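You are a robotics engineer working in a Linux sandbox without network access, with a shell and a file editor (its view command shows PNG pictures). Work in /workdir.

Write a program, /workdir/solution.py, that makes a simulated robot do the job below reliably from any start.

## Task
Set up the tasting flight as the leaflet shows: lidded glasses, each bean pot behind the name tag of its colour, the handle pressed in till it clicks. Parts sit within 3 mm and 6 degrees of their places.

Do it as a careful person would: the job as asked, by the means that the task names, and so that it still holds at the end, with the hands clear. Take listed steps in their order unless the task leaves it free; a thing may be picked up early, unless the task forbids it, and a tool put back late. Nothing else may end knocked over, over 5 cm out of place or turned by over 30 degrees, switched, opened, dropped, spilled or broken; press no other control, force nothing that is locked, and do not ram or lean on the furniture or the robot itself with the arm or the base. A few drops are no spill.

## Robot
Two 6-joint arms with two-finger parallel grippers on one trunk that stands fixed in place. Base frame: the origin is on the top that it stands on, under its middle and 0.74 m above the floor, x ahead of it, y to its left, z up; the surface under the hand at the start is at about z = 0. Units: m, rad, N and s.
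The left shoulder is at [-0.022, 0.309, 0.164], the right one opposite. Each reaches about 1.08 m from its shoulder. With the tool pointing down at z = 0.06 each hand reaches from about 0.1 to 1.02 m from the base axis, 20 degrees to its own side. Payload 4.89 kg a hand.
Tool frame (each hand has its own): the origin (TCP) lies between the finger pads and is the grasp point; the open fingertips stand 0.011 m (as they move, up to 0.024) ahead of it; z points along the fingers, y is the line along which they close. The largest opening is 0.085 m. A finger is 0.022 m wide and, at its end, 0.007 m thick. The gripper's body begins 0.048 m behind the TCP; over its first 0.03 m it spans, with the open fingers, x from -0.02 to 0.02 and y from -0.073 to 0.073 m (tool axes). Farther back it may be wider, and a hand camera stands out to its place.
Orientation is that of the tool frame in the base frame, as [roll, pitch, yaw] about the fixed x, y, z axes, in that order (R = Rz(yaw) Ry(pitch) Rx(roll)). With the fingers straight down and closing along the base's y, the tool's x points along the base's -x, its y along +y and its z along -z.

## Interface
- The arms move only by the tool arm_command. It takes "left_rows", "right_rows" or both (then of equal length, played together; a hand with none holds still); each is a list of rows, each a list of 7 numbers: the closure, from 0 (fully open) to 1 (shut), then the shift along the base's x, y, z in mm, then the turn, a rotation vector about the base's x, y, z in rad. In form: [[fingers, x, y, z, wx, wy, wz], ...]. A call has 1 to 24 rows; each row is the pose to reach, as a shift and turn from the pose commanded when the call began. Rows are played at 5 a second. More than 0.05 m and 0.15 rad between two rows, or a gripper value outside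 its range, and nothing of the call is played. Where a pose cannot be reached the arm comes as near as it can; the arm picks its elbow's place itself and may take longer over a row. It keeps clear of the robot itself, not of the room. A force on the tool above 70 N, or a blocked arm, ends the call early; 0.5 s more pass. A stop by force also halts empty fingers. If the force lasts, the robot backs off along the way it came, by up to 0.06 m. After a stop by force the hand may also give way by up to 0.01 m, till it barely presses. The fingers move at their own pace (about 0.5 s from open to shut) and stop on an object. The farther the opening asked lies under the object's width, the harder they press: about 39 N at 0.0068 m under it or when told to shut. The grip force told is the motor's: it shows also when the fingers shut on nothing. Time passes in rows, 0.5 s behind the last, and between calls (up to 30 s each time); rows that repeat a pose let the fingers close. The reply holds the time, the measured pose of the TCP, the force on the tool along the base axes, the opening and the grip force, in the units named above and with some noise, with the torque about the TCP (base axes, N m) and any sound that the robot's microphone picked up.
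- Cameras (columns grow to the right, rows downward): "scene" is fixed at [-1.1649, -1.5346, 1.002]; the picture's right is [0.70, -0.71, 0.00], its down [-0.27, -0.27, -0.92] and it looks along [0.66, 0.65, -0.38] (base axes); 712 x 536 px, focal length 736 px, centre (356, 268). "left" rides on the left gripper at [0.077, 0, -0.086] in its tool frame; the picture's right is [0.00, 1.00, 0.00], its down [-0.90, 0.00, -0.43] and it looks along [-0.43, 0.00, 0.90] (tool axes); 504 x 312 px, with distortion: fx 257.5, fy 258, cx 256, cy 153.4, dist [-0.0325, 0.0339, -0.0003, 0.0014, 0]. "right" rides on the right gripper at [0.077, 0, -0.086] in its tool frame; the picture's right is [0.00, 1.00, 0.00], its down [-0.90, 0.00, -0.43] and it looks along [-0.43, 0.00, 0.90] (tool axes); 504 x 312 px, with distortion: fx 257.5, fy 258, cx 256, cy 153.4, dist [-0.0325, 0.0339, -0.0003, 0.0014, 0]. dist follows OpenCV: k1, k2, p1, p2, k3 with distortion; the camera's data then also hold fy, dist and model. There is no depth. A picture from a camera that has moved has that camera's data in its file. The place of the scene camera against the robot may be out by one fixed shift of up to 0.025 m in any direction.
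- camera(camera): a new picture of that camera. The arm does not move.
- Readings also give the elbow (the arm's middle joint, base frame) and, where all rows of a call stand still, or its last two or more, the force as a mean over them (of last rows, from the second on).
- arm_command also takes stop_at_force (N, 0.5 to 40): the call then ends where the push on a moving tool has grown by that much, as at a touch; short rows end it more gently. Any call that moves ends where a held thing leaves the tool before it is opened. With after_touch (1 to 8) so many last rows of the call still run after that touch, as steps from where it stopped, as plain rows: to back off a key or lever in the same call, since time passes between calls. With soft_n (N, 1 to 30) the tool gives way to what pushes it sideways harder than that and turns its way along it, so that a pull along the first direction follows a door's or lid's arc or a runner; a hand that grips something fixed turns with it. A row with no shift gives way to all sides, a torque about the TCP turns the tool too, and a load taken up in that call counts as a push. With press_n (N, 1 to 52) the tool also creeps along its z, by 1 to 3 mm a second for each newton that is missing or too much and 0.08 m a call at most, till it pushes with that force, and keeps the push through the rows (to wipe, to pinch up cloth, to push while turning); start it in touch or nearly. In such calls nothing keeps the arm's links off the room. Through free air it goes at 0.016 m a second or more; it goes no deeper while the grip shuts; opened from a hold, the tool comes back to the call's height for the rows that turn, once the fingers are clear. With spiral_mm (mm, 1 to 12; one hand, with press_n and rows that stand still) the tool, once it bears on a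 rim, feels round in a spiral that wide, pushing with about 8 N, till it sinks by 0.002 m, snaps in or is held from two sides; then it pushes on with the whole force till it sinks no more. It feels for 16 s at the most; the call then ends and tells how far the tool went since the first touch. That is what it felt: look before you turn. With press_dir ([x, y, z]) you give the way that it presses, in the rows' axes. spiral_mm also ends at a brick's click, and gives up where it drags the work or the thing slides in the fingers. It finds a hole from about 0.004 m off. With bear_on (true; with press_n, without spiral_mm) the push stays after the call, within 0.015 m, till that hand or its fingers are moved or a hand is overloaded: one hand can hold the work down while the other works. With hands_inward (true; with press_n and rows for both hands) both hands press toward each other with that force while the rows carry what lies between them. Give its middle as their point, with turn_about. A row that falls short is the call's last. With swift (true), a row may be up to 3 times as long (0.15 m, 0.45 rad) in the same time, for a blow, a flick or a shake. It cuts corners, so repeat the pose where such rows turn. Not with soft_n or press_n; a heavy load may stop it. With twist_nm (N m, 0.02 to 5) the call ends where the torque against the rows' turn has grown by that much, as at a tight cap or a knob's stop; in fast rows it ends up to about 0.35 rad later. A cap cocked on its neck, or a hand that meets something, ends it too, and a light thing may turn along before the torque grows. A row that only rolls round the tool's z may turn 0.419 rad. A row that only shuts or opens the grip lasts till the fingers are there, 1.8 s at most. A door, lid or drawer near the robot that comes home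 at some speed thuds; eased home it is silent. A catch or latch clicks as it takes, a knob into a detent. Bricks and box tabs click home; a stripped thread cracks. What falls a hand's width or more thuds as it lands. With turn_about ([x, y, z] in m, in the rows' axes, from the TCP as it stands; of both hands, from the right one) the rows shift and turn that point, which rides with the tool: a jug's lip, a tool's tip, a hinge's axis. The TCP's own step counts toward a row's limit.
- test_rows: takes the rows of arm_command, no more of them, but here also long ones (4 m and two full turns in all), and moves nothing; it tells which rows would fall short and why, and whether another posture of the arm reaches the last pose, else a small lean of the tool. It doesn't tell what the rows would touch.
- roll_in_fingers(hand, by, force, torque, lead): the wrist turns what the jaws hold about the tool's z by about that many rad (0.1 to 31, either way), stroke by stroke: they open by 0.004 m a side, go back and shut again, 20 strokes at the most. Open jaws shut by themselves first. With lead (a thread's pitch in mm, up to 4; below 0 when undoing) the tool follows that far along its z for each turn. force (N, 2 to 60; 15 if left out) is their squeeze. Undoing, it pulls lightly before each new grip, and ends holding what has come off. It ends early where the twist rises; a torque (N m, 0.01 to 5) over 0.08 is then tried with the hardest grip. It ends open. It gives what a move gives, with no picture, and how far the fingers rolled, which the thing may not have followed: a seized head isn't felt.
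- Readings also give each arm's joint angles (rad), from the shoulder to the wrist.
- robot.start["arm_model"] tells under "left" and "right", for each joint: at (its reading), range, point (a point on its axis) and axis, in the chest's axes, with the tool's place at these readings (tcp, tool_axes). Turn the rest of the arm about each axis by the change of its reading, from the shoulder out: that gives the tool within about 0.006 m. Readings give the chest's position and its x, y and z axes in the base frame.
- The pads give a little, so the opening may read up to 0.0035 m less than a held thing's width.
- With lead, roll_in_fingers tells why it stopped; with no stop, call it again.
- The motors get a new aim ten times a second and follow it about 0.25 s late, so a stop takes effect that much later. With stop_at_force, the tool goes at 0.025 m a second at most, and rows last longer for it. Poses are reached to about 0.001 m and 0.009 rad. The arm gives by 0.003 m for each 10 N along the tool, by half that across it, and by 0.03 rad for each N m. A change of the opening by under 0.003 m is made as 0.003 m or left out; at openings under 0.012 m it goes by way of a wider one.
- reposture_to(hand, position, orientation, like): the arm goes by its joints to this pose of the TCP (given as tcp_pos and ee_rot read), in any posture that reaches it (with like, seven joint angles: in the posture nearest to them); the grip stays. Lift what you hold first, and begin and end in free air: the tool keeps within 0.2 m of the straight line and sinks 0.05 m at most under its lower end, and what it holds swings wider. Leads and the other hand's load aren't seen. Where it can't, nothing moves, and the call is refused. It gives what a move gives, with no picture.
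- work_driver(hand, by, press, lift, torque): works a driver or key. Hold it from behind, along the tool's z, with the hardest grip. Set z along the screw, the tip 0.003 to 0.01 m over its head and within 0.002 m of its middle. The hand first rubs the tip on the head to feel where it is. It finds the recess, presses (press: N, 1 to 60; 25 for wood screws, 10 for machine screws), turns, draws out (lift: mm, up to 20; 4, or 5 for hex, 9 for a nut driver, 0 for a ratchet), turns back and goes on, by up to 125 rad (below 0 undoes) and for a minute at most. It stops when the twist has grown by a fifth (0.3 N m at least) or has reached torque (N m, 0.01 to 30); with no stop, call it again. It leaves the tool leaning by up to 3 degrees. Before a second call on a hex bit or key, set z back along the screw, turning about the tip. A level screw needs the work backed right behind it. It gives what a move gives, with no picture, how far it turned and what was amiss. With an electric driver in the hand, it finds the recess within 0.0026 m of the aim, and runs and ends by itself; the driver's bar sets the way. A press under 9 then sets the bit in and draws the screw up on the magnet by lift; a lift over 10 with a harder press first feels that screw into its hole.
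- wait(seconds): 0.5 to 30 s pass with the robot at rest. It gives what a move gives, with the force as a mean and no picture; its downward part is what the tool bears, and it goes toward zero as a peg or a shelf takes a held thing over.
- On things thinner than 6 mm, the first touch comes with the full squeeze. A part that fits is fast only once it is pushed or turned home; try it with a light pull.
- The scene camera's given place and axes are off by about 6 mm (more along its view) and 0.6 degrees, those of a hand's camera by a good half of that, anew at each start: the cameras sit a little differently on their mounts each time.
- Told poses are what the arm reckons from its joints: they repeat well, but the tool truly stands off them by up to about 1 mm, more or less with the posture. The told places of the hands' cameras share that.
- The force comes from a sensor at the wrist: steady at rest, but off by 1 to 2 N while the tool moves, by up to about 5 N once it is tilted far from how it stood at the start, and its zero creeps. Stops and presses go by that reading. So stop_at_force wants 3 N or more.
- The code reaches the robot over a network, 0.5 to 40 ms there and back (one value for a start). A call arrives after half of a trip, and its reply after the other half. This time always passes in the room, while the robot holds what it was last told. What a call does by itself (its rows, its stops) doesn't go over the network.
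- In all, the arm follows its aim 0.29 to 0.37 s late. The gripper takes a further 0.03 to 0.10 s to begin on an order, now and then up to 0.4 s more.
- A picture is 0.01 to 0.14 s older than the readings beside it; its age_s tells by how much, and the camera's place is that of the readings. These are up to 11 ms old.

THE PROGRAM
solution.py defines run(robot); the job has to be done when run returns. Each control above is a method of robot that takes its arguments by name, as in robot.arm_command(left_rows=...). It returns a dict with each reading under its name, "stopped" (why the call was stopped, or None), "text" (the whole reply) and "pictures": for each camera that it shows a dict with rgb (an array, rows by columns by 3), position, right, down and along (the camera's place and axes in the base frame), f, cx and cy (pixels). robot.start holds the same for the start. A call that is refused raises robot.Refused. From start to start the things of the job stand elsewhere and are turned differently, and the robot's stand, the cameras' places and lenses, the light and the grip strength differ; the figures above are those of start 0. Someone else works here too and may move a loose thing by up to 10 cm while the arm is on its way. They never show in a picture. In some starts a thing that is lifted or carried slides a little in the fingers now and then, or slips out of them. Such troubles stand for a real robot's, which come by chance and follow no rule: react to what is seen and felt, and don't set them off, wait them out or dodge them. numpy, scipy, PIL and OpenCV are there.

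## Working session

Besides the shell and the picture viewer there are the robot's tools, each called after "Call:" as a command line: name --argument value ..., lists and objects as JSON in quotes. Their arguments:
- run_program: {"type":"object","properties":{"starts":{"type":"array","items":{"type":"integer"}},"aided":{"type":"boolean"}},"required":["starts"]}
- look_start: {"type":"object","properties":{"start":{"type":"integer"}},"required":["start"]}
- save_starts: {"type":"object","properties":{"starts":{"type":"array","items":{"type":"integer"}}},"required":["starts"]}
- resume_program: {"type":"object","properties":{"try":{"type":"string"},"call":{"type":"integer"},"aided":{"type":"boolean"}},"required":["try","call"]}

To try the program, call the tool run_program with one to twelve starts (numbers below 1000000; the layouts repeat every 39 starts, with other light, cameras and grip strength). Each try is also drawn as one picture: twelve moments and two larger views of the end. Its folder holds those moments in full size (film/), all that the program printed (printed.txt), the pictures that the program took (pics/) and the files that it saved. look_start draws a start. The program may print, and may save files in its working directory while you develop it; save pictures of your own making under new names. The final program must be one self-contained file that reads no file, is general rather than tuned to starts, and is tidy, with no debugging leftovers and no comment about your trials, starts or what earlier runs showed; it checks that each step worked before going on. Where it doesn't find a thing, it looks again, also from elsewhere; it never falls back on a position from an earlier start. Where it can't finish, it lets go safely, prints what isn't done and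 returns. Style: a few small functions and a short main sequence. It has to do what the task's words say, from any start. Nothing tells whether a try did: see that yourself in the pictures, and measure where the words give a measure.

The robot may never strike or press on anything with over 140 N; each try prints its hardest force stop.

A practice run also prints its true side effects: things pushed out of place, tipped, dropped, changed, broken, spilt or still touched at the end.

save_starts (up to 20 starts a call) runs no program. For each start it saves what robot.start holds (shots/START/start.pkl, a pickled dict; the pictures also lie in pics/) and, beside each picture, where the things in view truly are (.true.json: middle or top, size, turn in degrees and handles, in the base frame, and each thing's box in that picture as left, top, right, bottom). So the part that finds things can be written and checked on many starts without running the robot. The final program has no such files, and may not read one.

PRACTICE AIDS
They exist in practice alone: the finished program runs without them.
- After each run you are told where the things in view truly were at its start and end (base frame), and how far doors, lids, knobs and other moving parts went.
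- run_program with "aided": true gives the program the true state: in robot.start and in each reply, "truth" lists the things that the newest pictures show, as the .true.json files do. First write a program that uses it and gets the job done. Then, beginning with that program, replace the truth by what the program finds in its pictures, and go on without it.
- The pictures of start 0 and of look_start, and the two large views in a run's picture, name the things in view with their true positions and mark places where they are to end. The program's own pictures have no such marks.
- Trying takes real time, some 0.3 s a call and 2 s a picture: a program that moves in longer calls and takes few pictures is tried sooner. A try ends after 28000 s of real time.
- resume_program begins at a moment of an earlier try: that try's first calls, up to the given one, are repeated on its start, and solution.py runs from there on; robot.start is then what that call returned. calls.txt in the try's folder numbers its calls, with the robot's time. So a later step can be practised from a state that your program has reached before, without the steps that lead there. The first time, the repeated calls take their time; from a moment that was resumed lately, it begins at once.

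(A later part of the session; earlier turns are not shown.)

View /workdir/v/all034_256001.png

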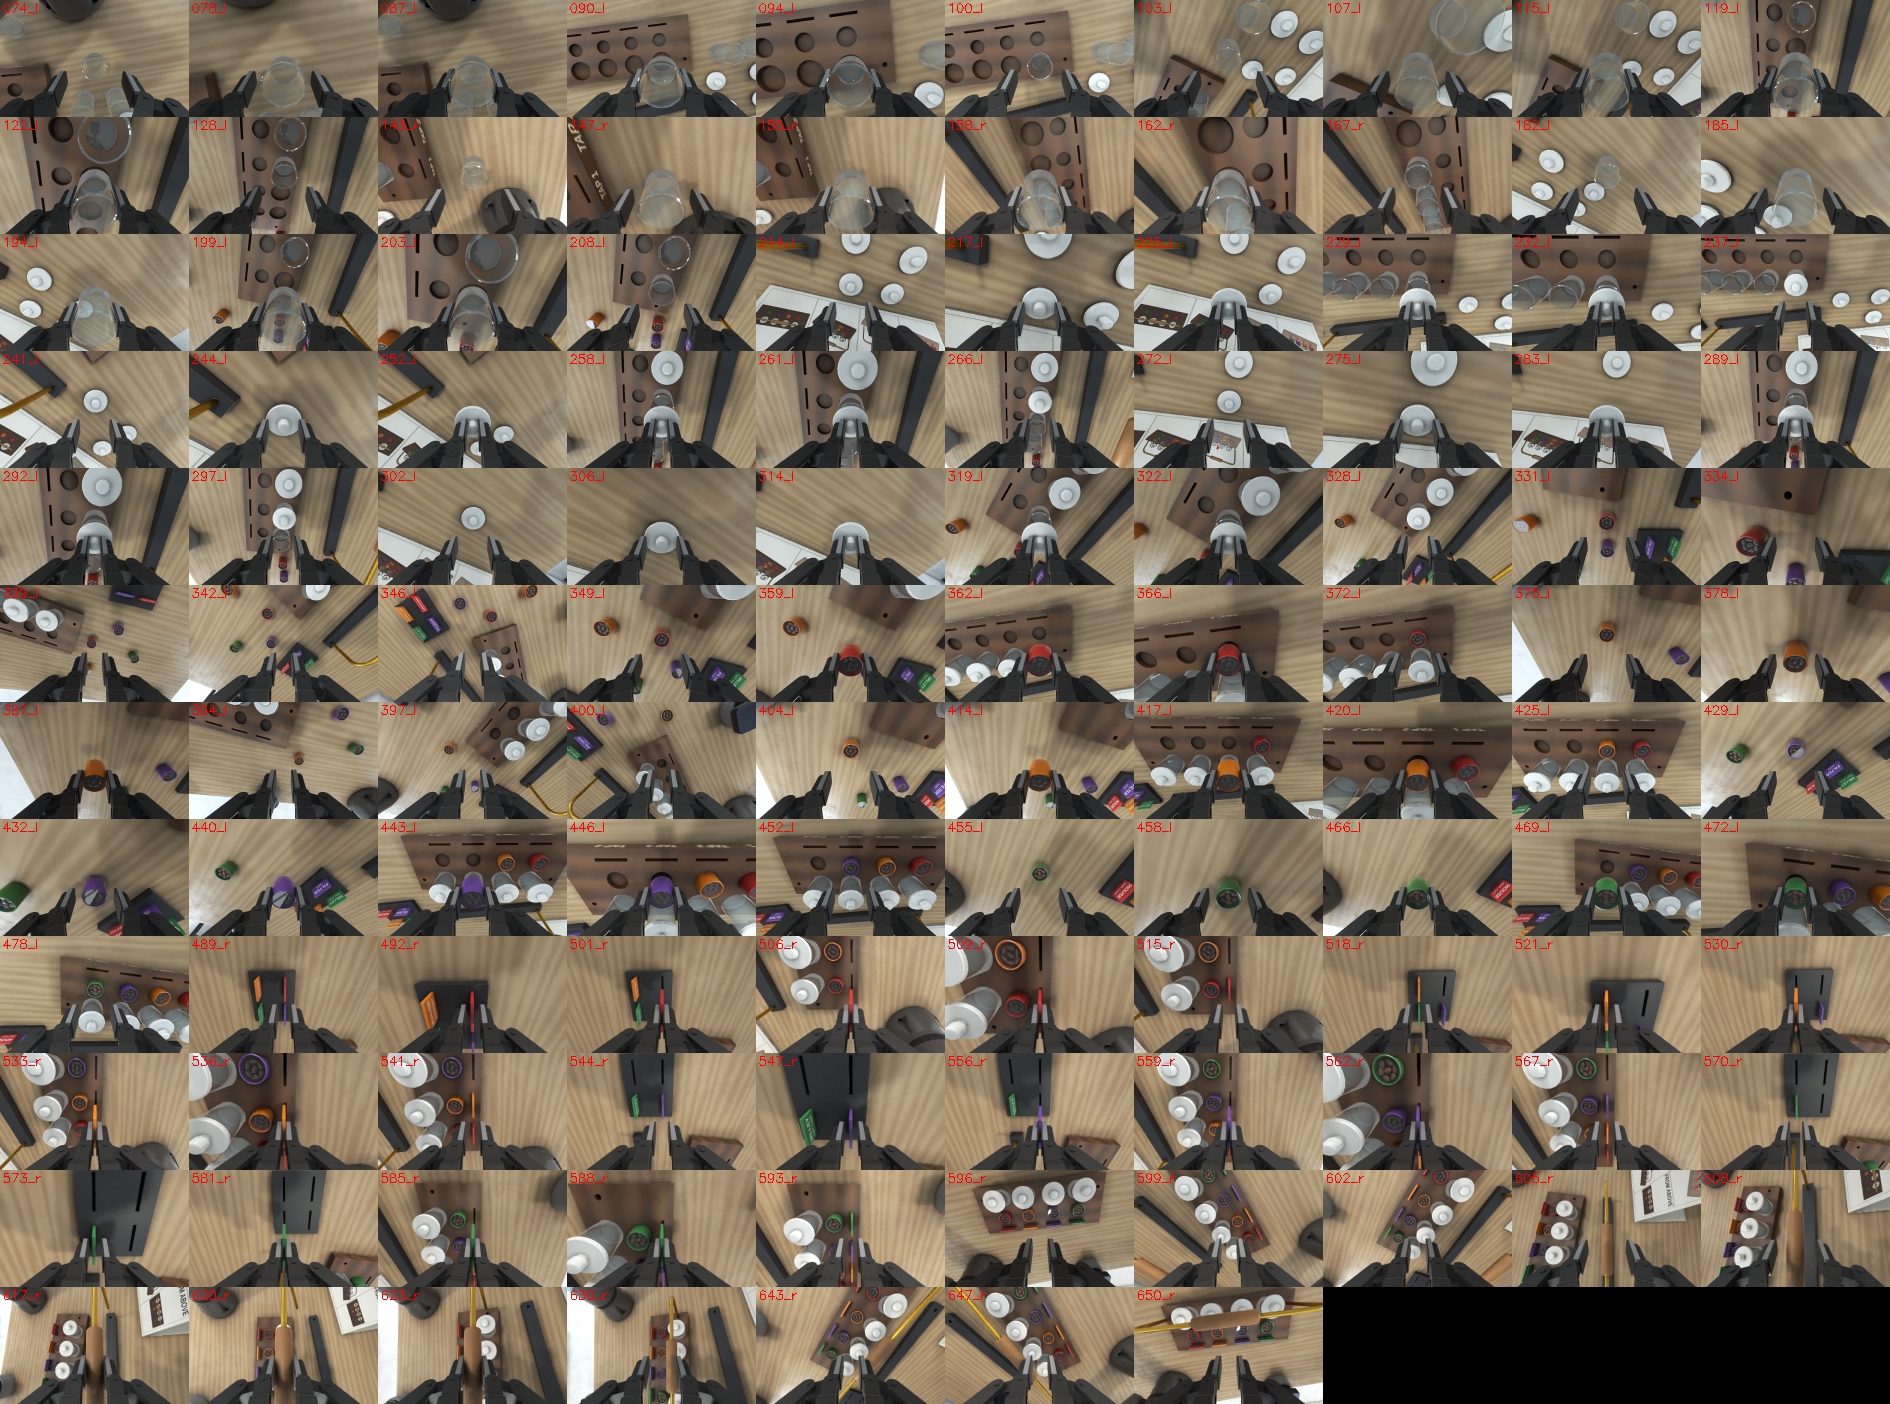

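View /workdir/v/all034_120345.png

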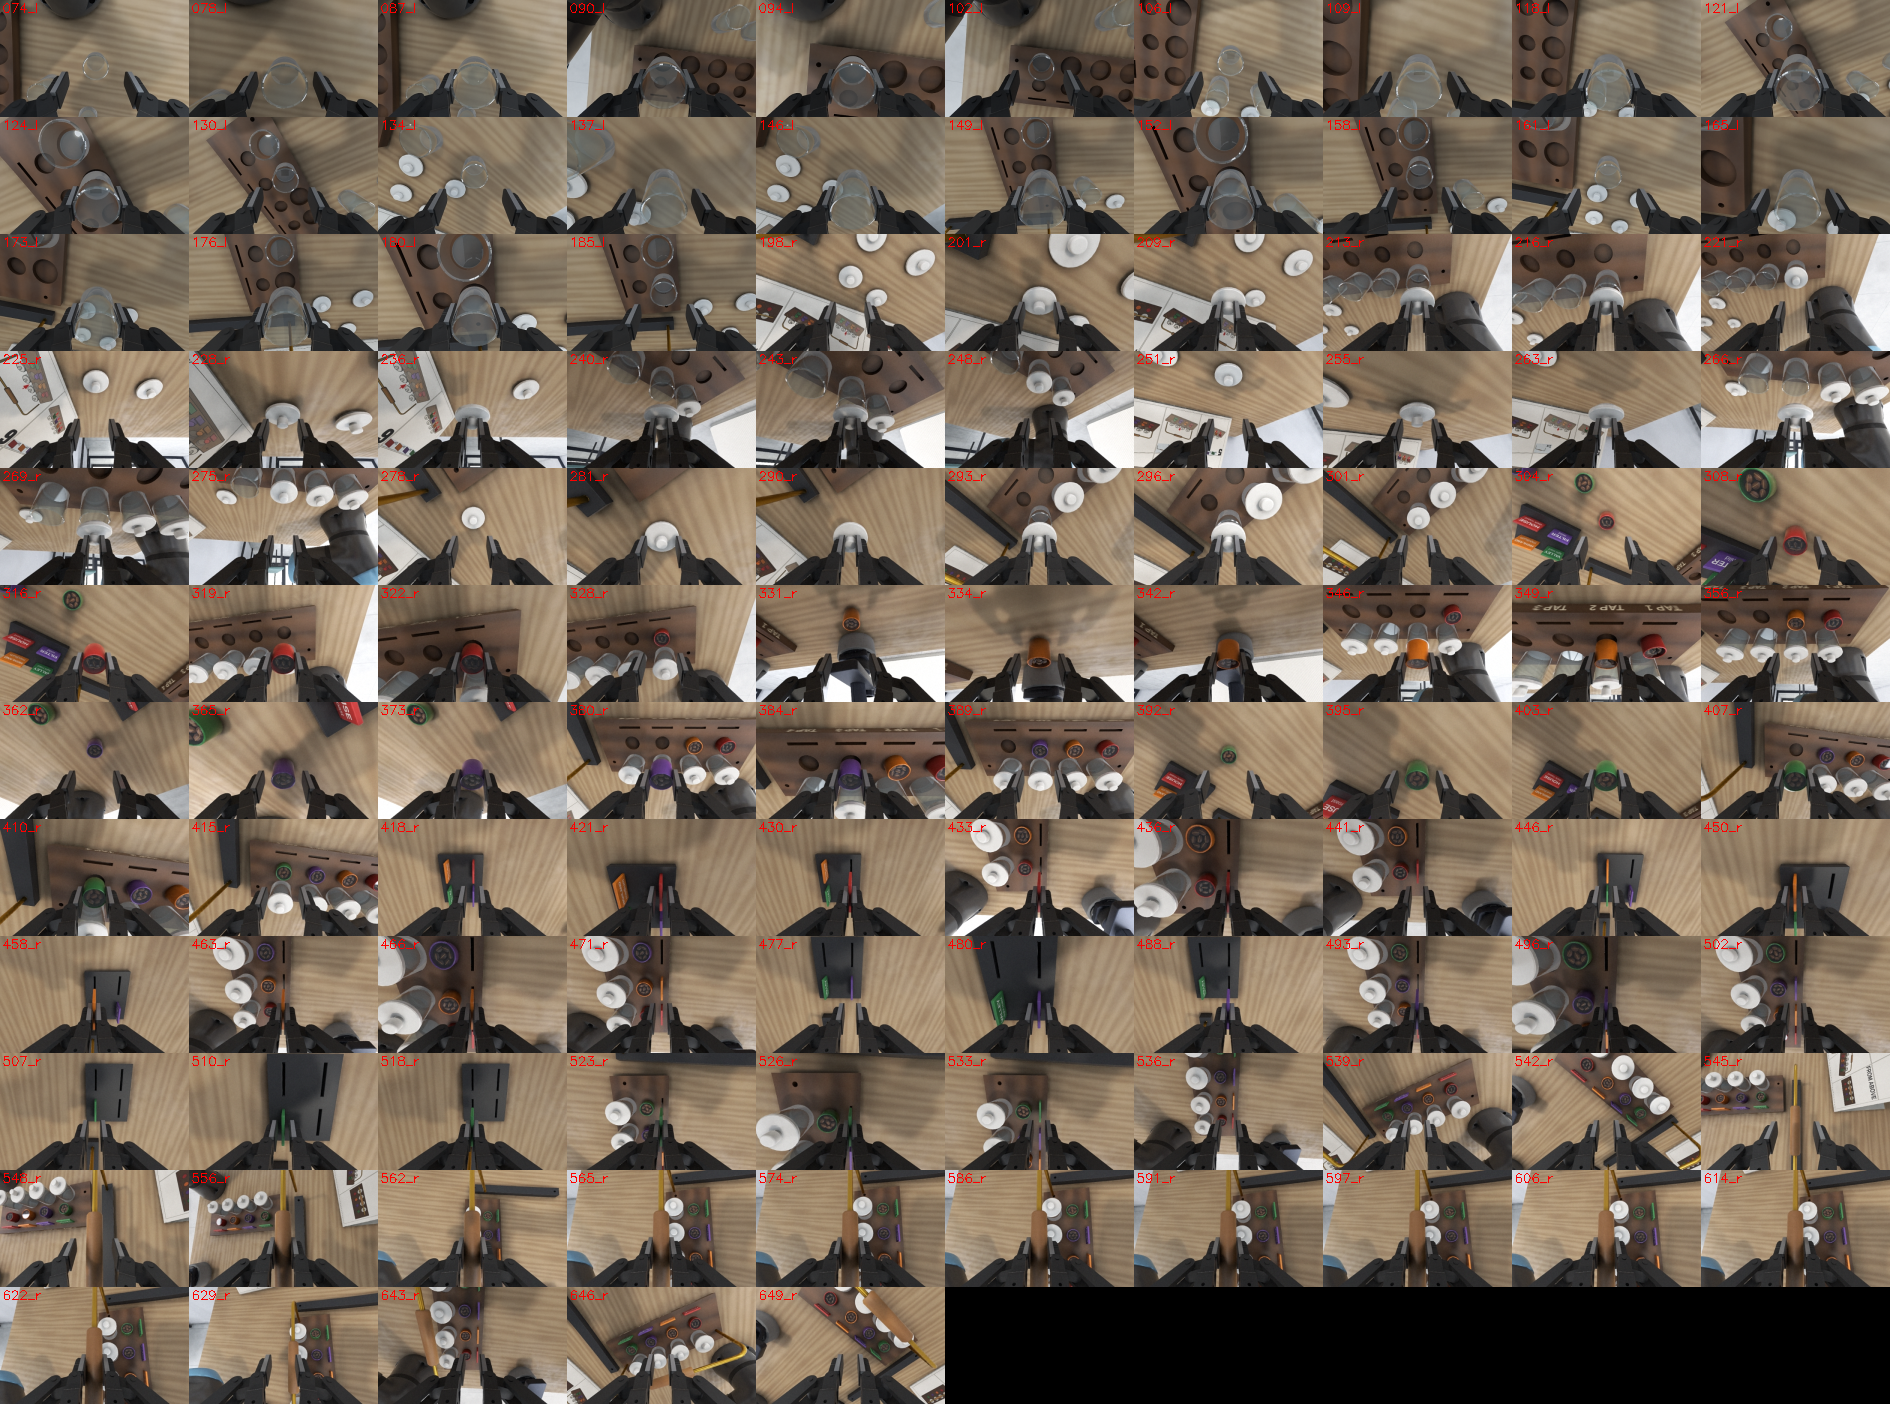

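View /workdir/v/all034_77123.png

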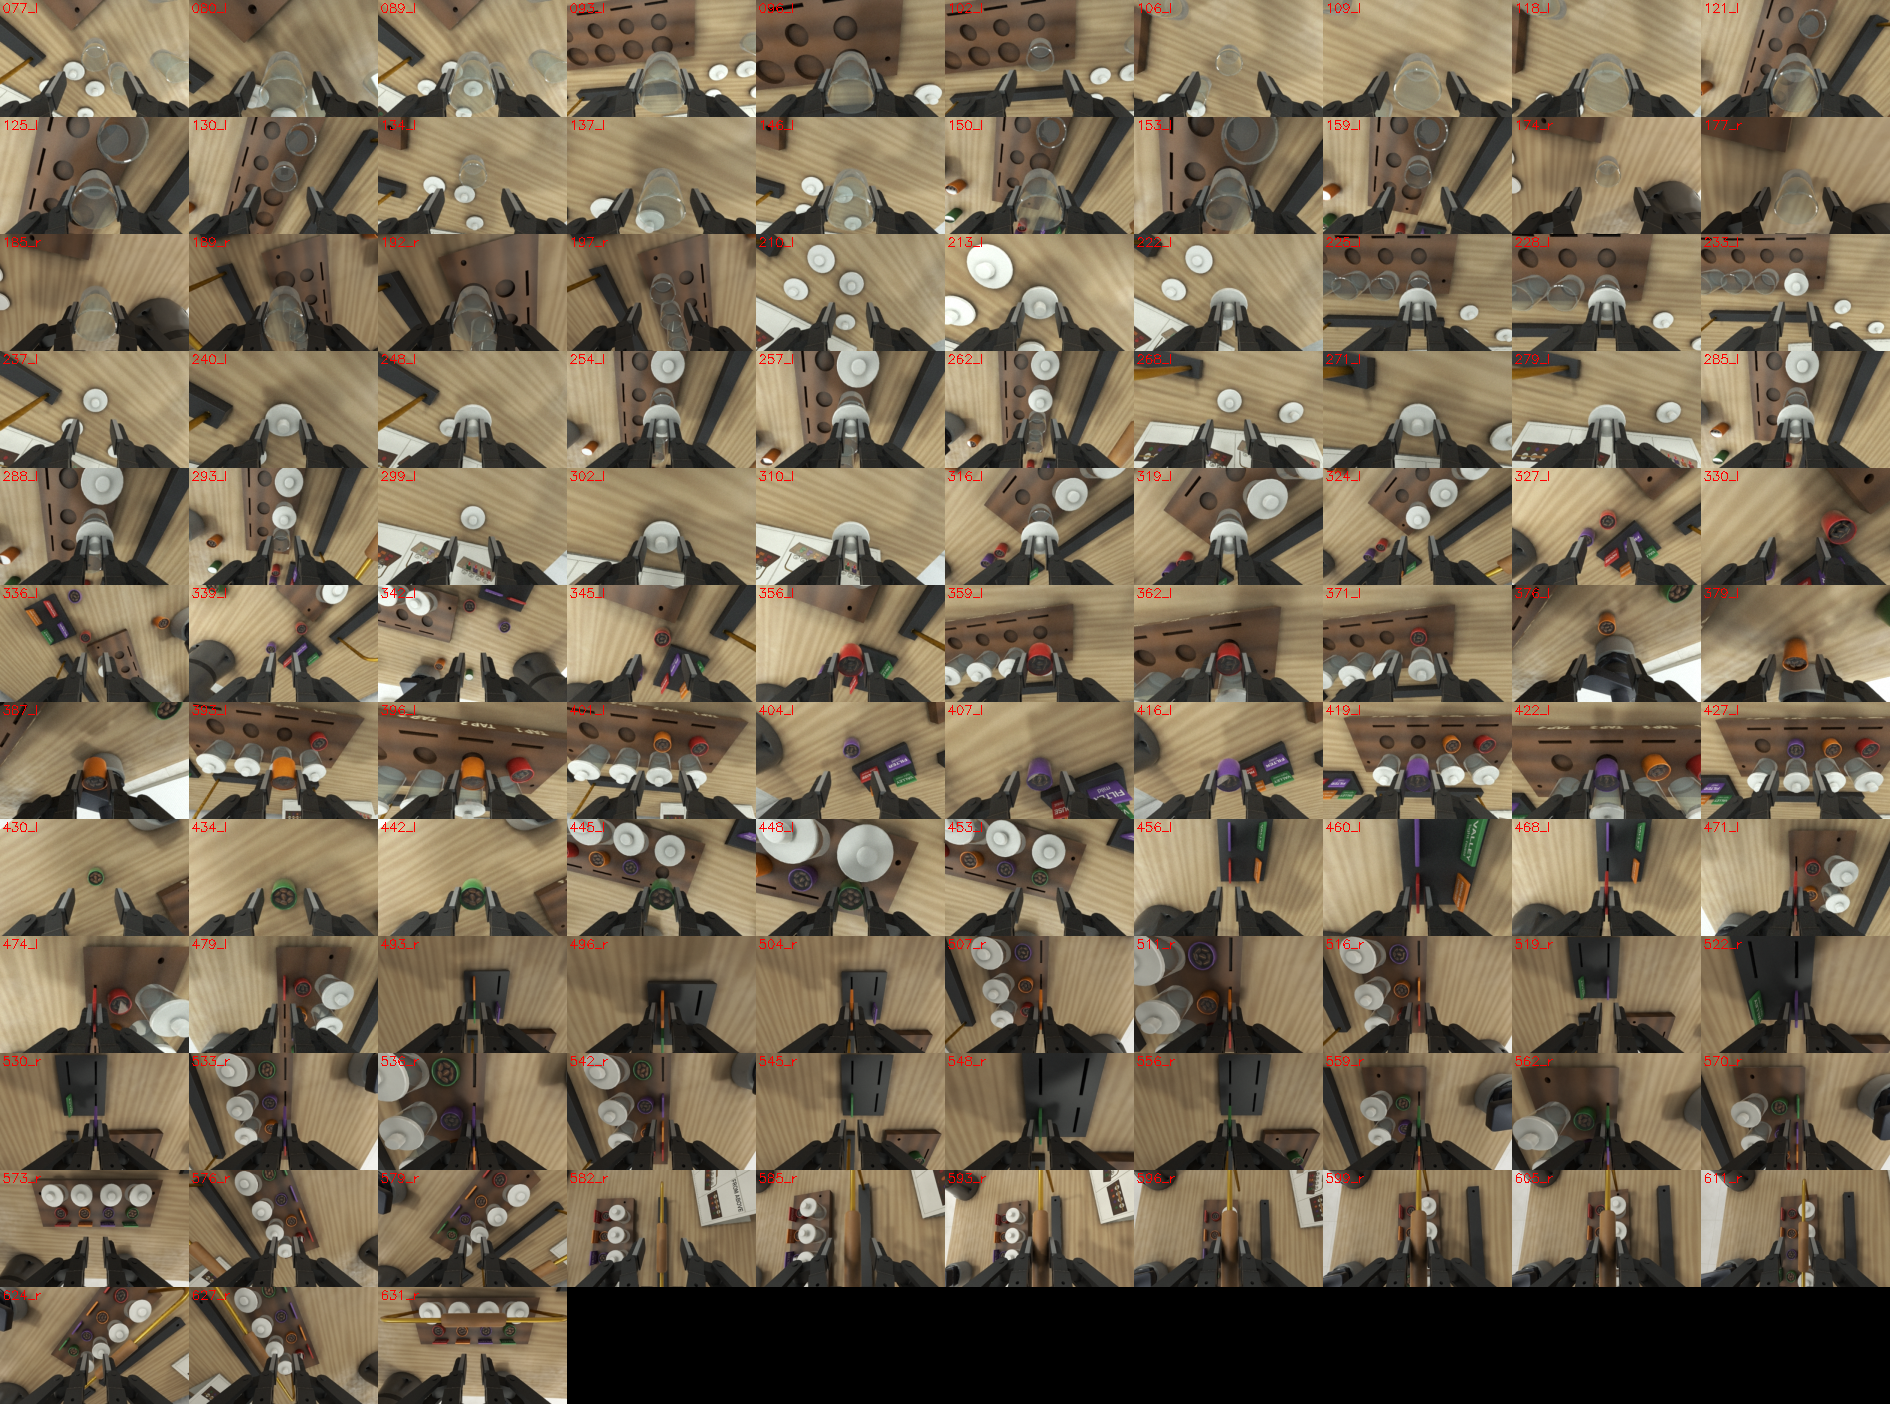

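View /workdir/v/all034_23456.png

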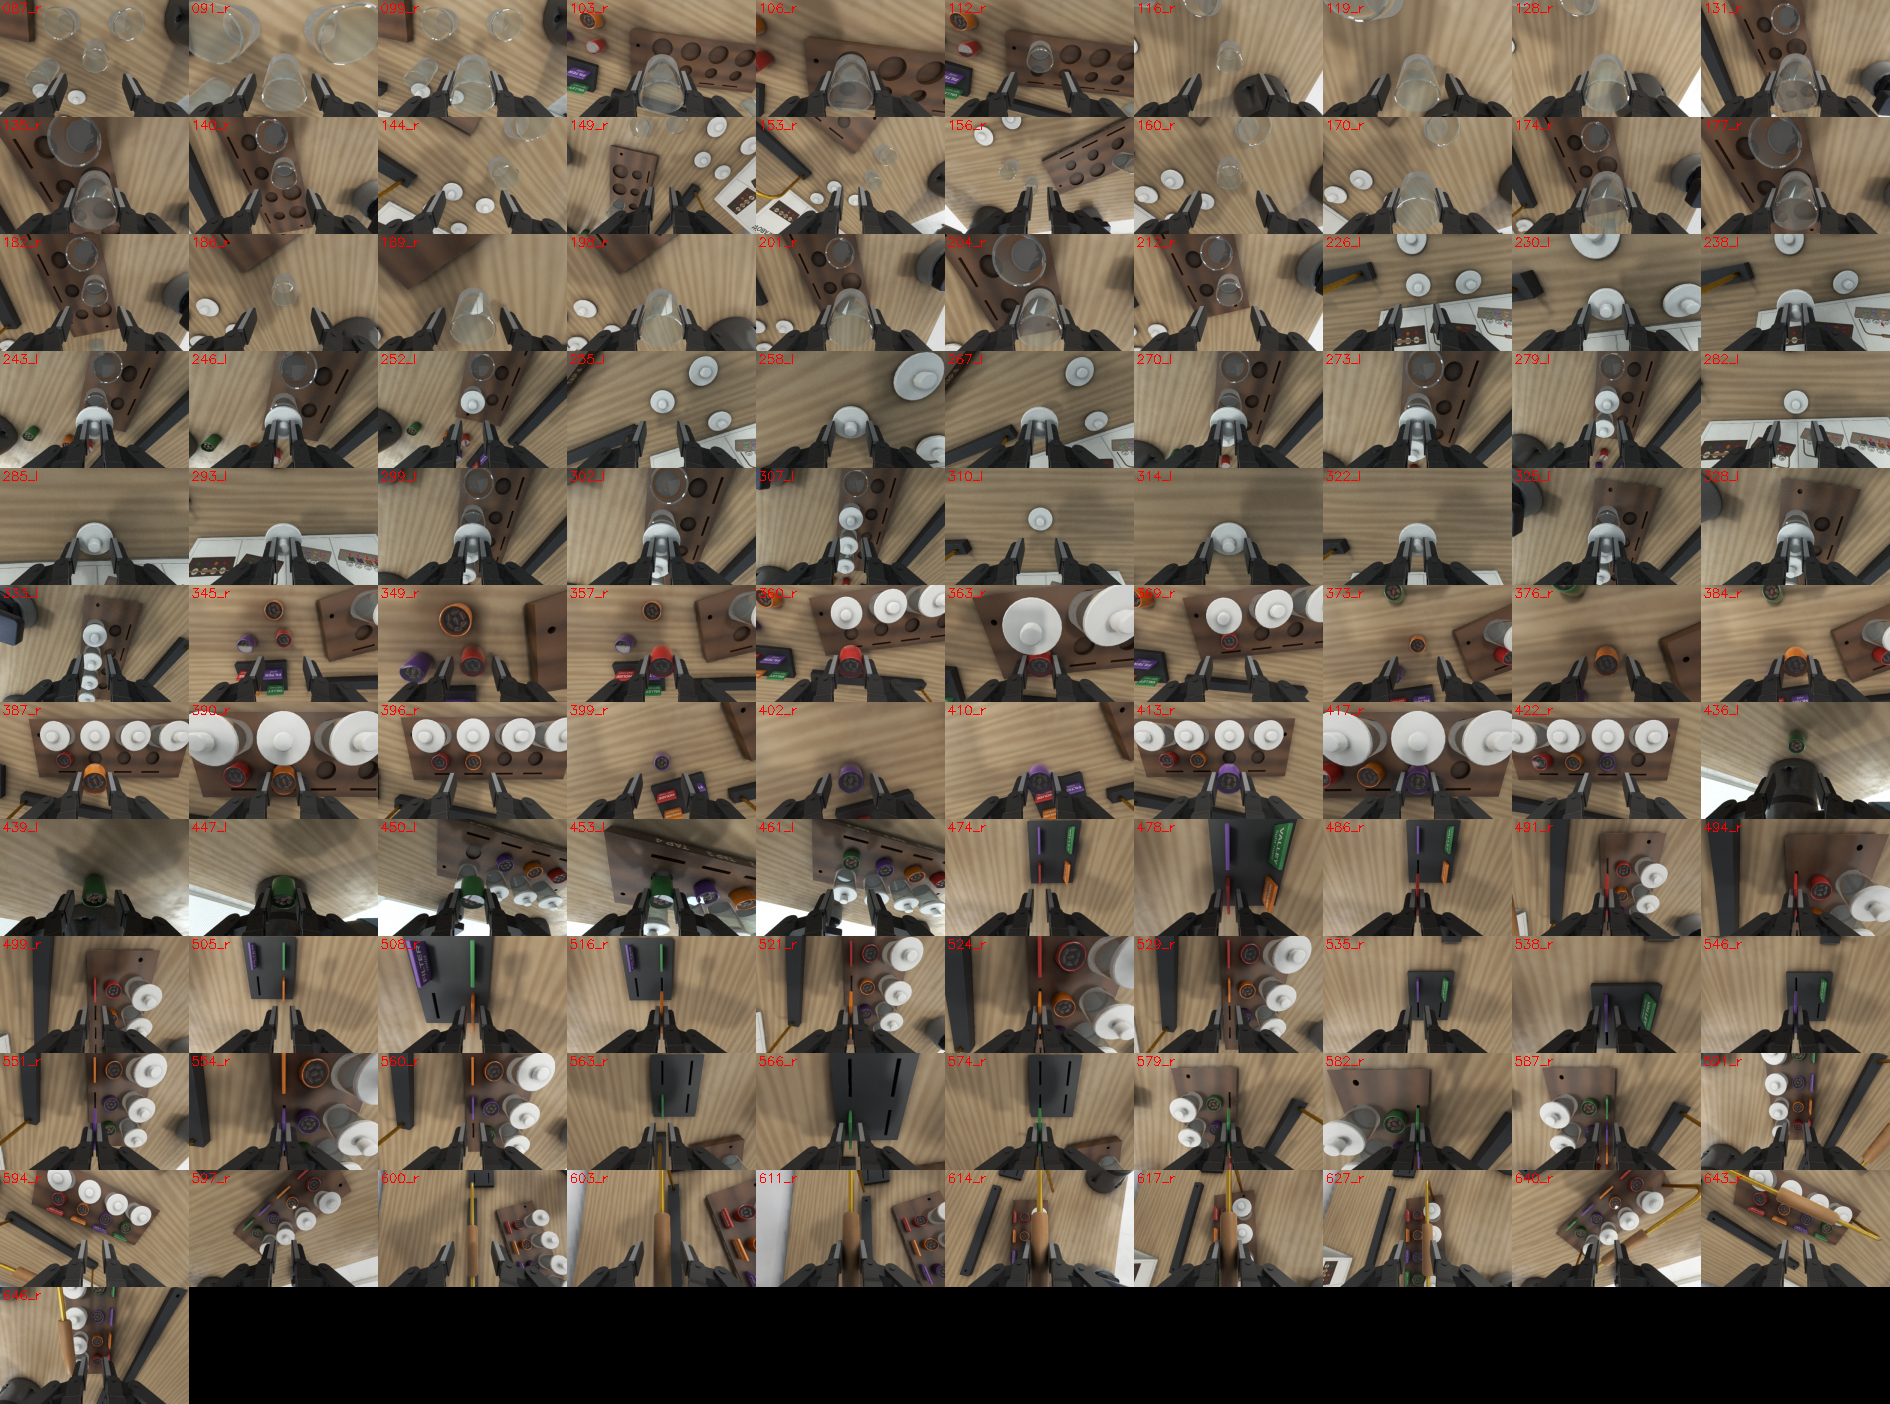

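View /workdir/v/all034_678901.png

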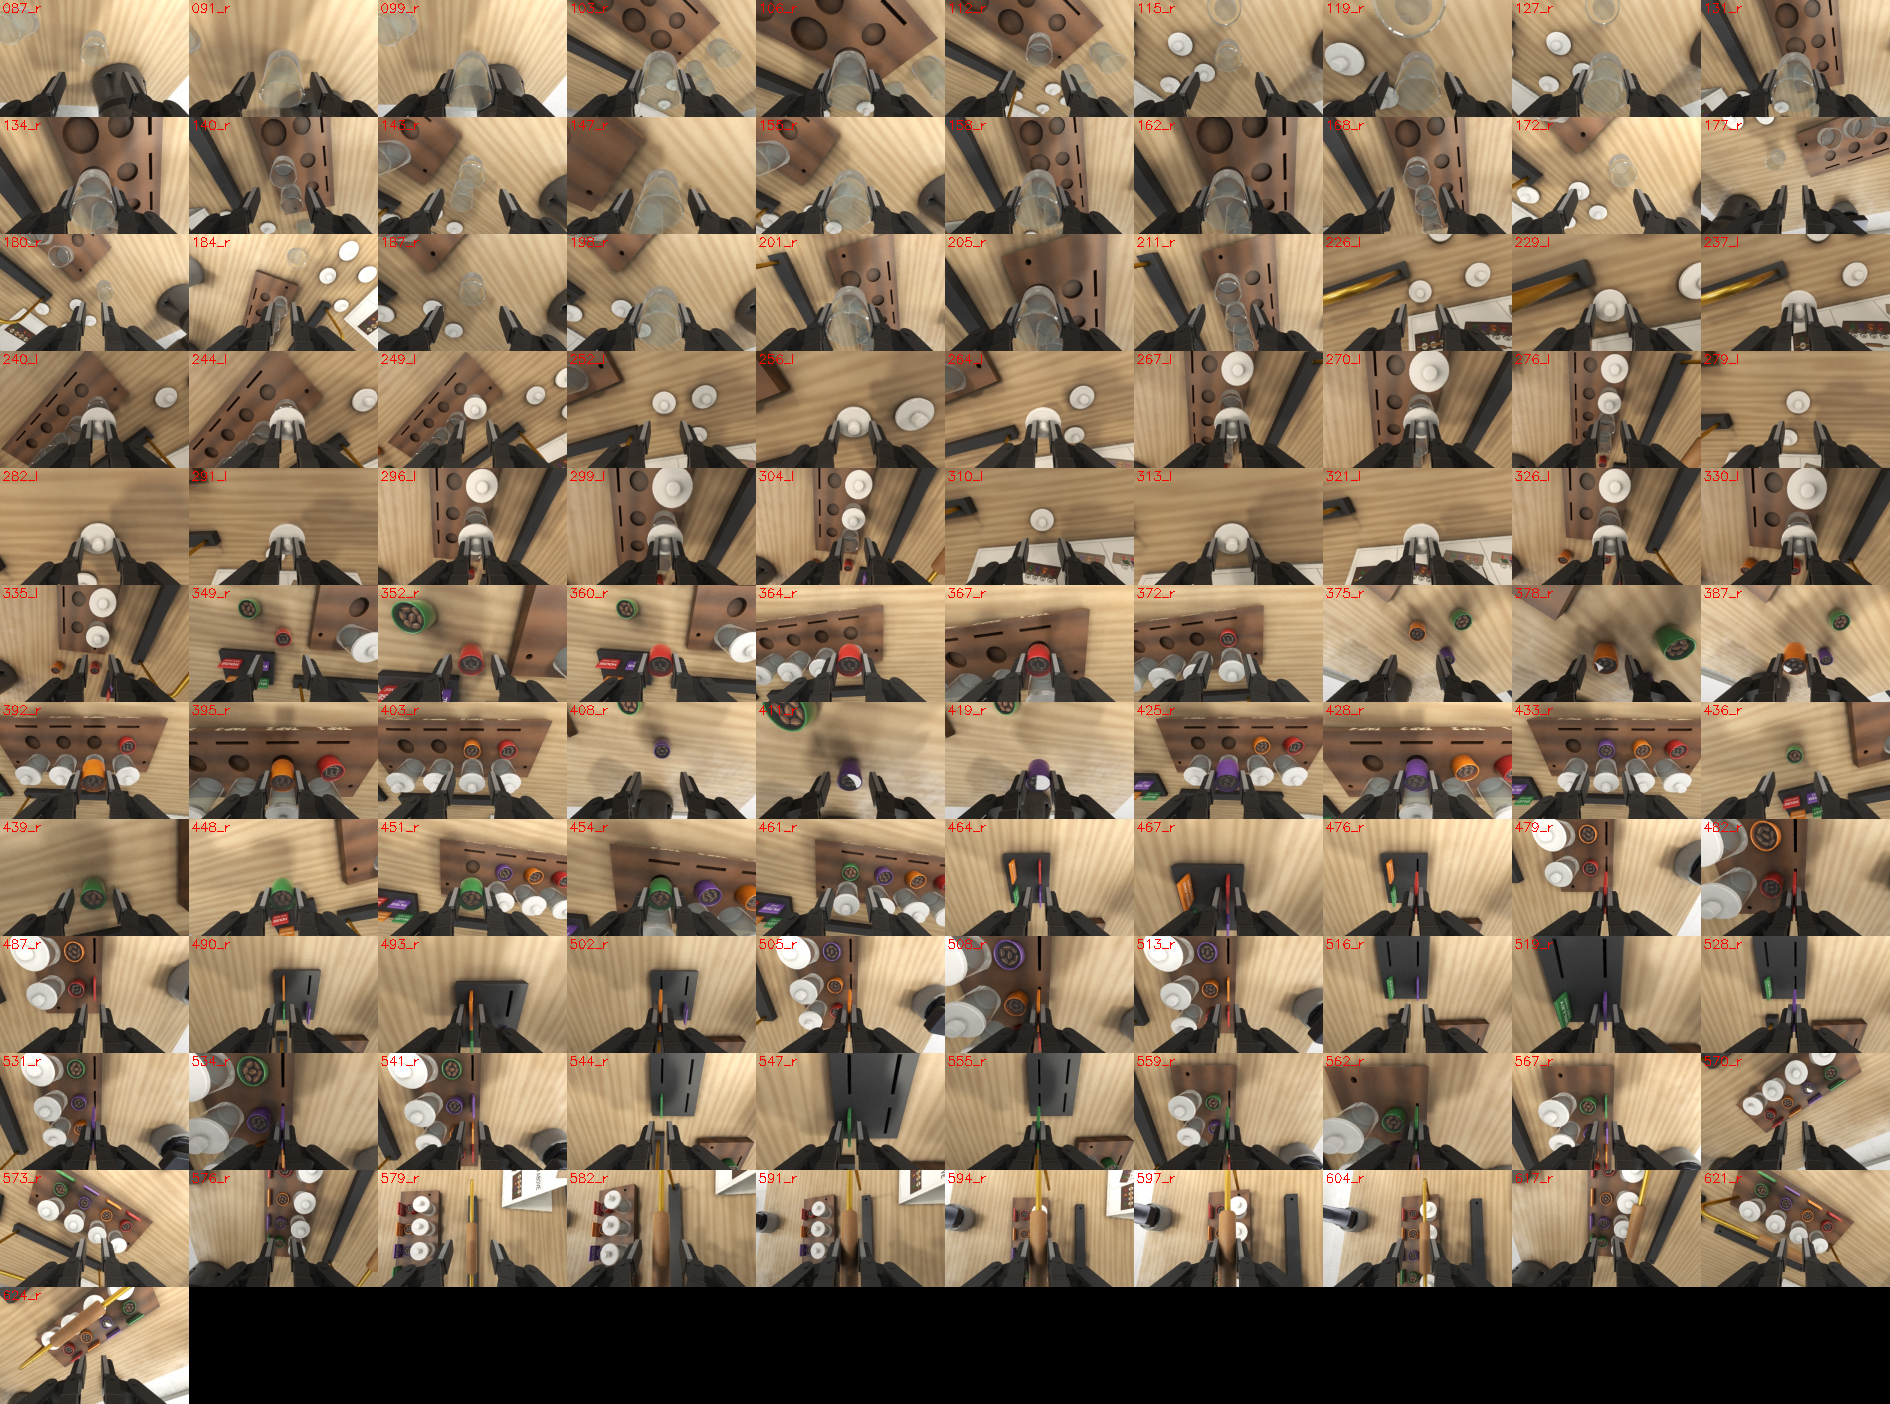

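View /workdir/runs/034_start314159/film.png

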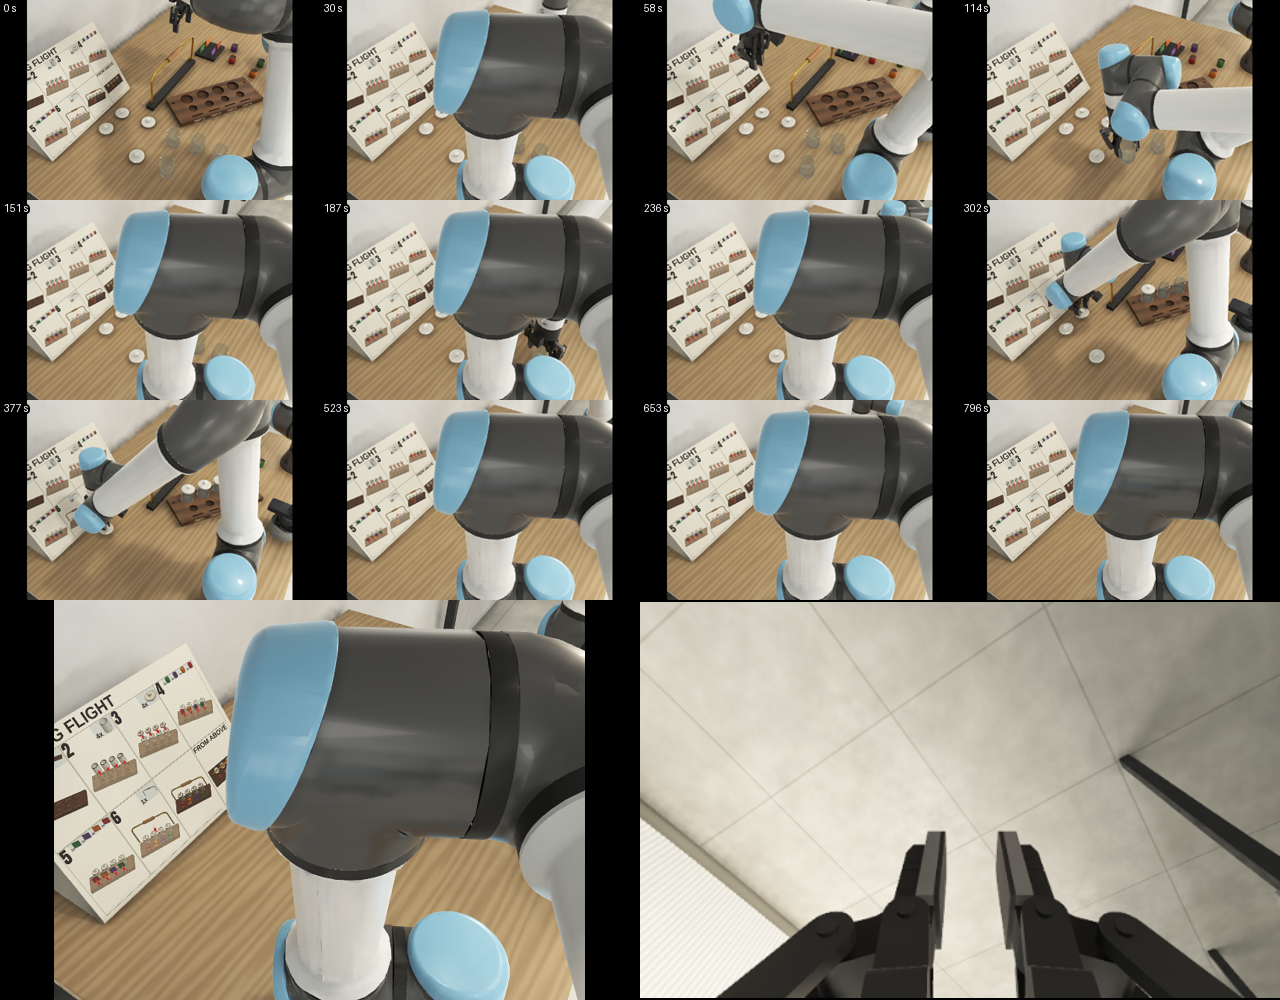

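View /workdir/runs/034_start678901/film.png

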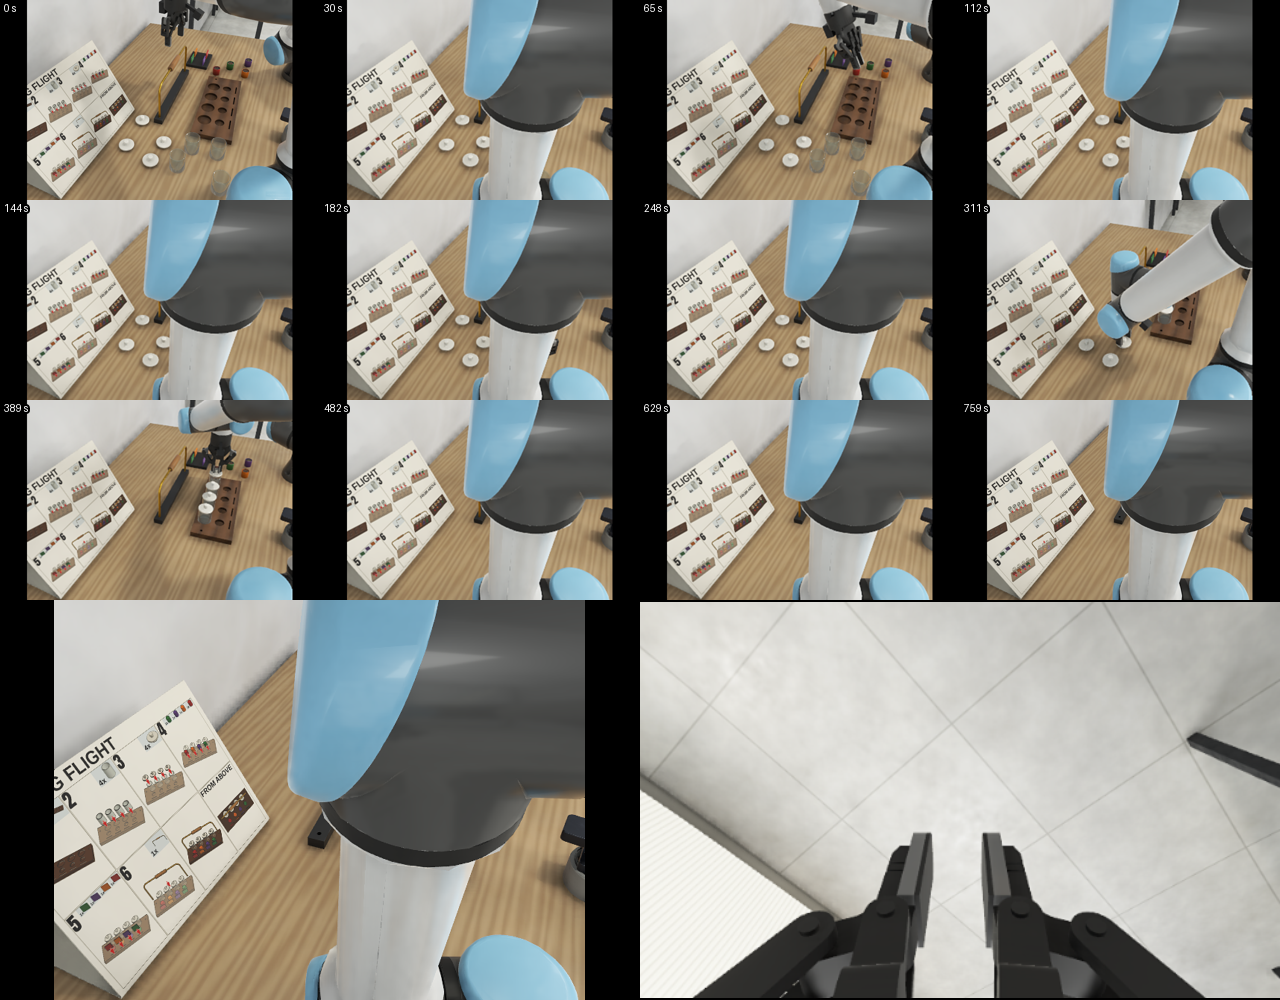

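```bash
cd /workdir && for d in runs/034_*; do md5sum $d/solution.py; done | cut -c1-32 | sort | uniq -c; md5sum solution.py; grep -nE "open\(|pickle|truth|imwrite|np\.load|np\.save|sleep|note\(" solution.py; grep -n "print(" solution.py; python3 -m pyflakes solution.py 2>&1 | head; python3 -c "import ast;ast.parse(open('solution.py').read());print('parses')"
```

```text
     10 f61d70f76945471c28f4d7b0fb9bc9f0
f61d70f76945471c28f4d7b0fb9bc9f0  solution.py
1251:        print("The tasting flight is set up.")
1253:        print(f"Stopped: {trouble}. Not in place:", ", ".join(str(part) for part in cell.kit if not part.seated))
python3.13: No module named pyflakes
parses
```

```bash
cd /workdir && cat > t92.py <<'EOF'
import glob, cv2, numpy as np
ds = sorted(glob.glob('runs/034_*'), key=lambda d:int(d.split('start')[1]))
ims=[]
for d in ds:
    im=cv2.imread(sorted(glob.glob(d+'/film/*.png'))[0]); 
    h,w=im.shape[:2]
    c=im[int(.1*h):int(.9*h),:int(.5*w)]
    c=cv2.resize(c,(400,480),interpolation=cv2.INTER_CUBIC)
    cv2.putText(c,d.split('start')[1],(5,22),cv2.FONT_HERSHEY_SIMPLEX,0.7,(0,0,255),2)
    ims.append(c)
print(h,w)
cv2.imwrite('v/leaf034.png',np.vstack([np.hstack(ims[:5]),np.hstack(ims[5:])]))
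EOF
python3 t92.py
```

```text
400 640
```

View /workdir/v/leaf034.png

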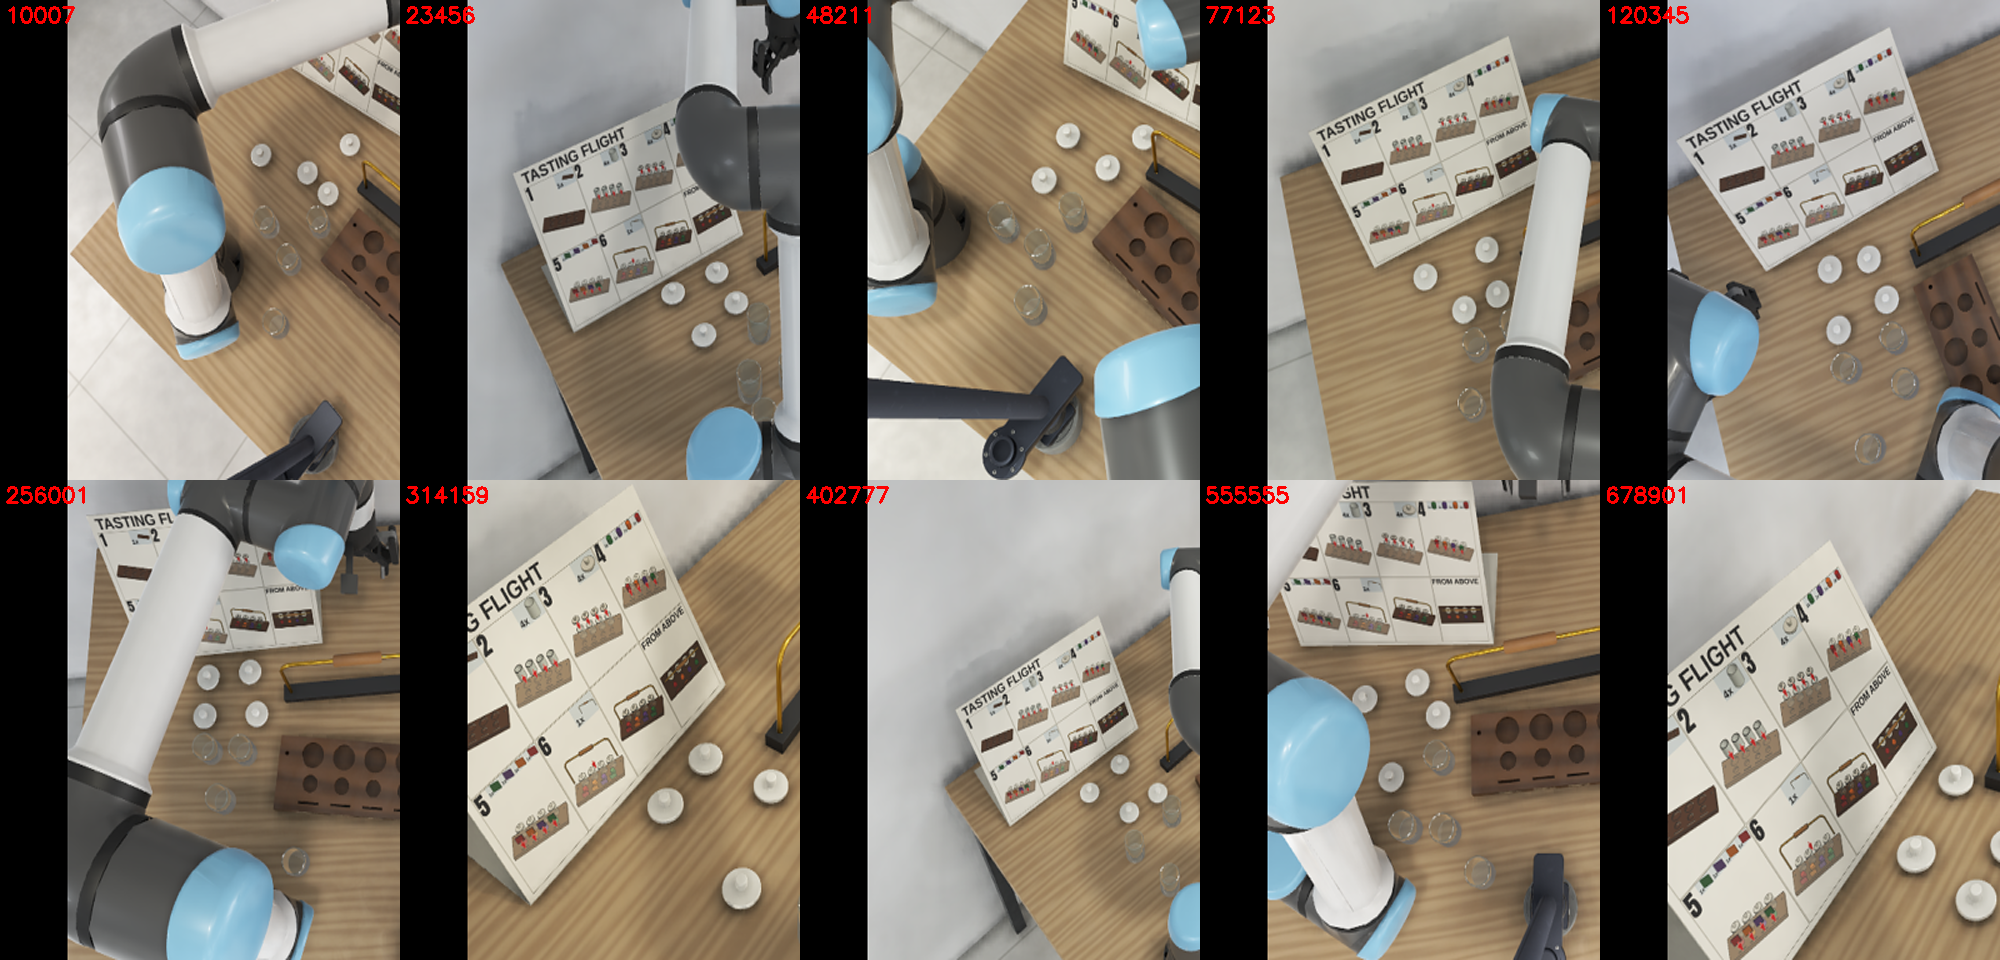

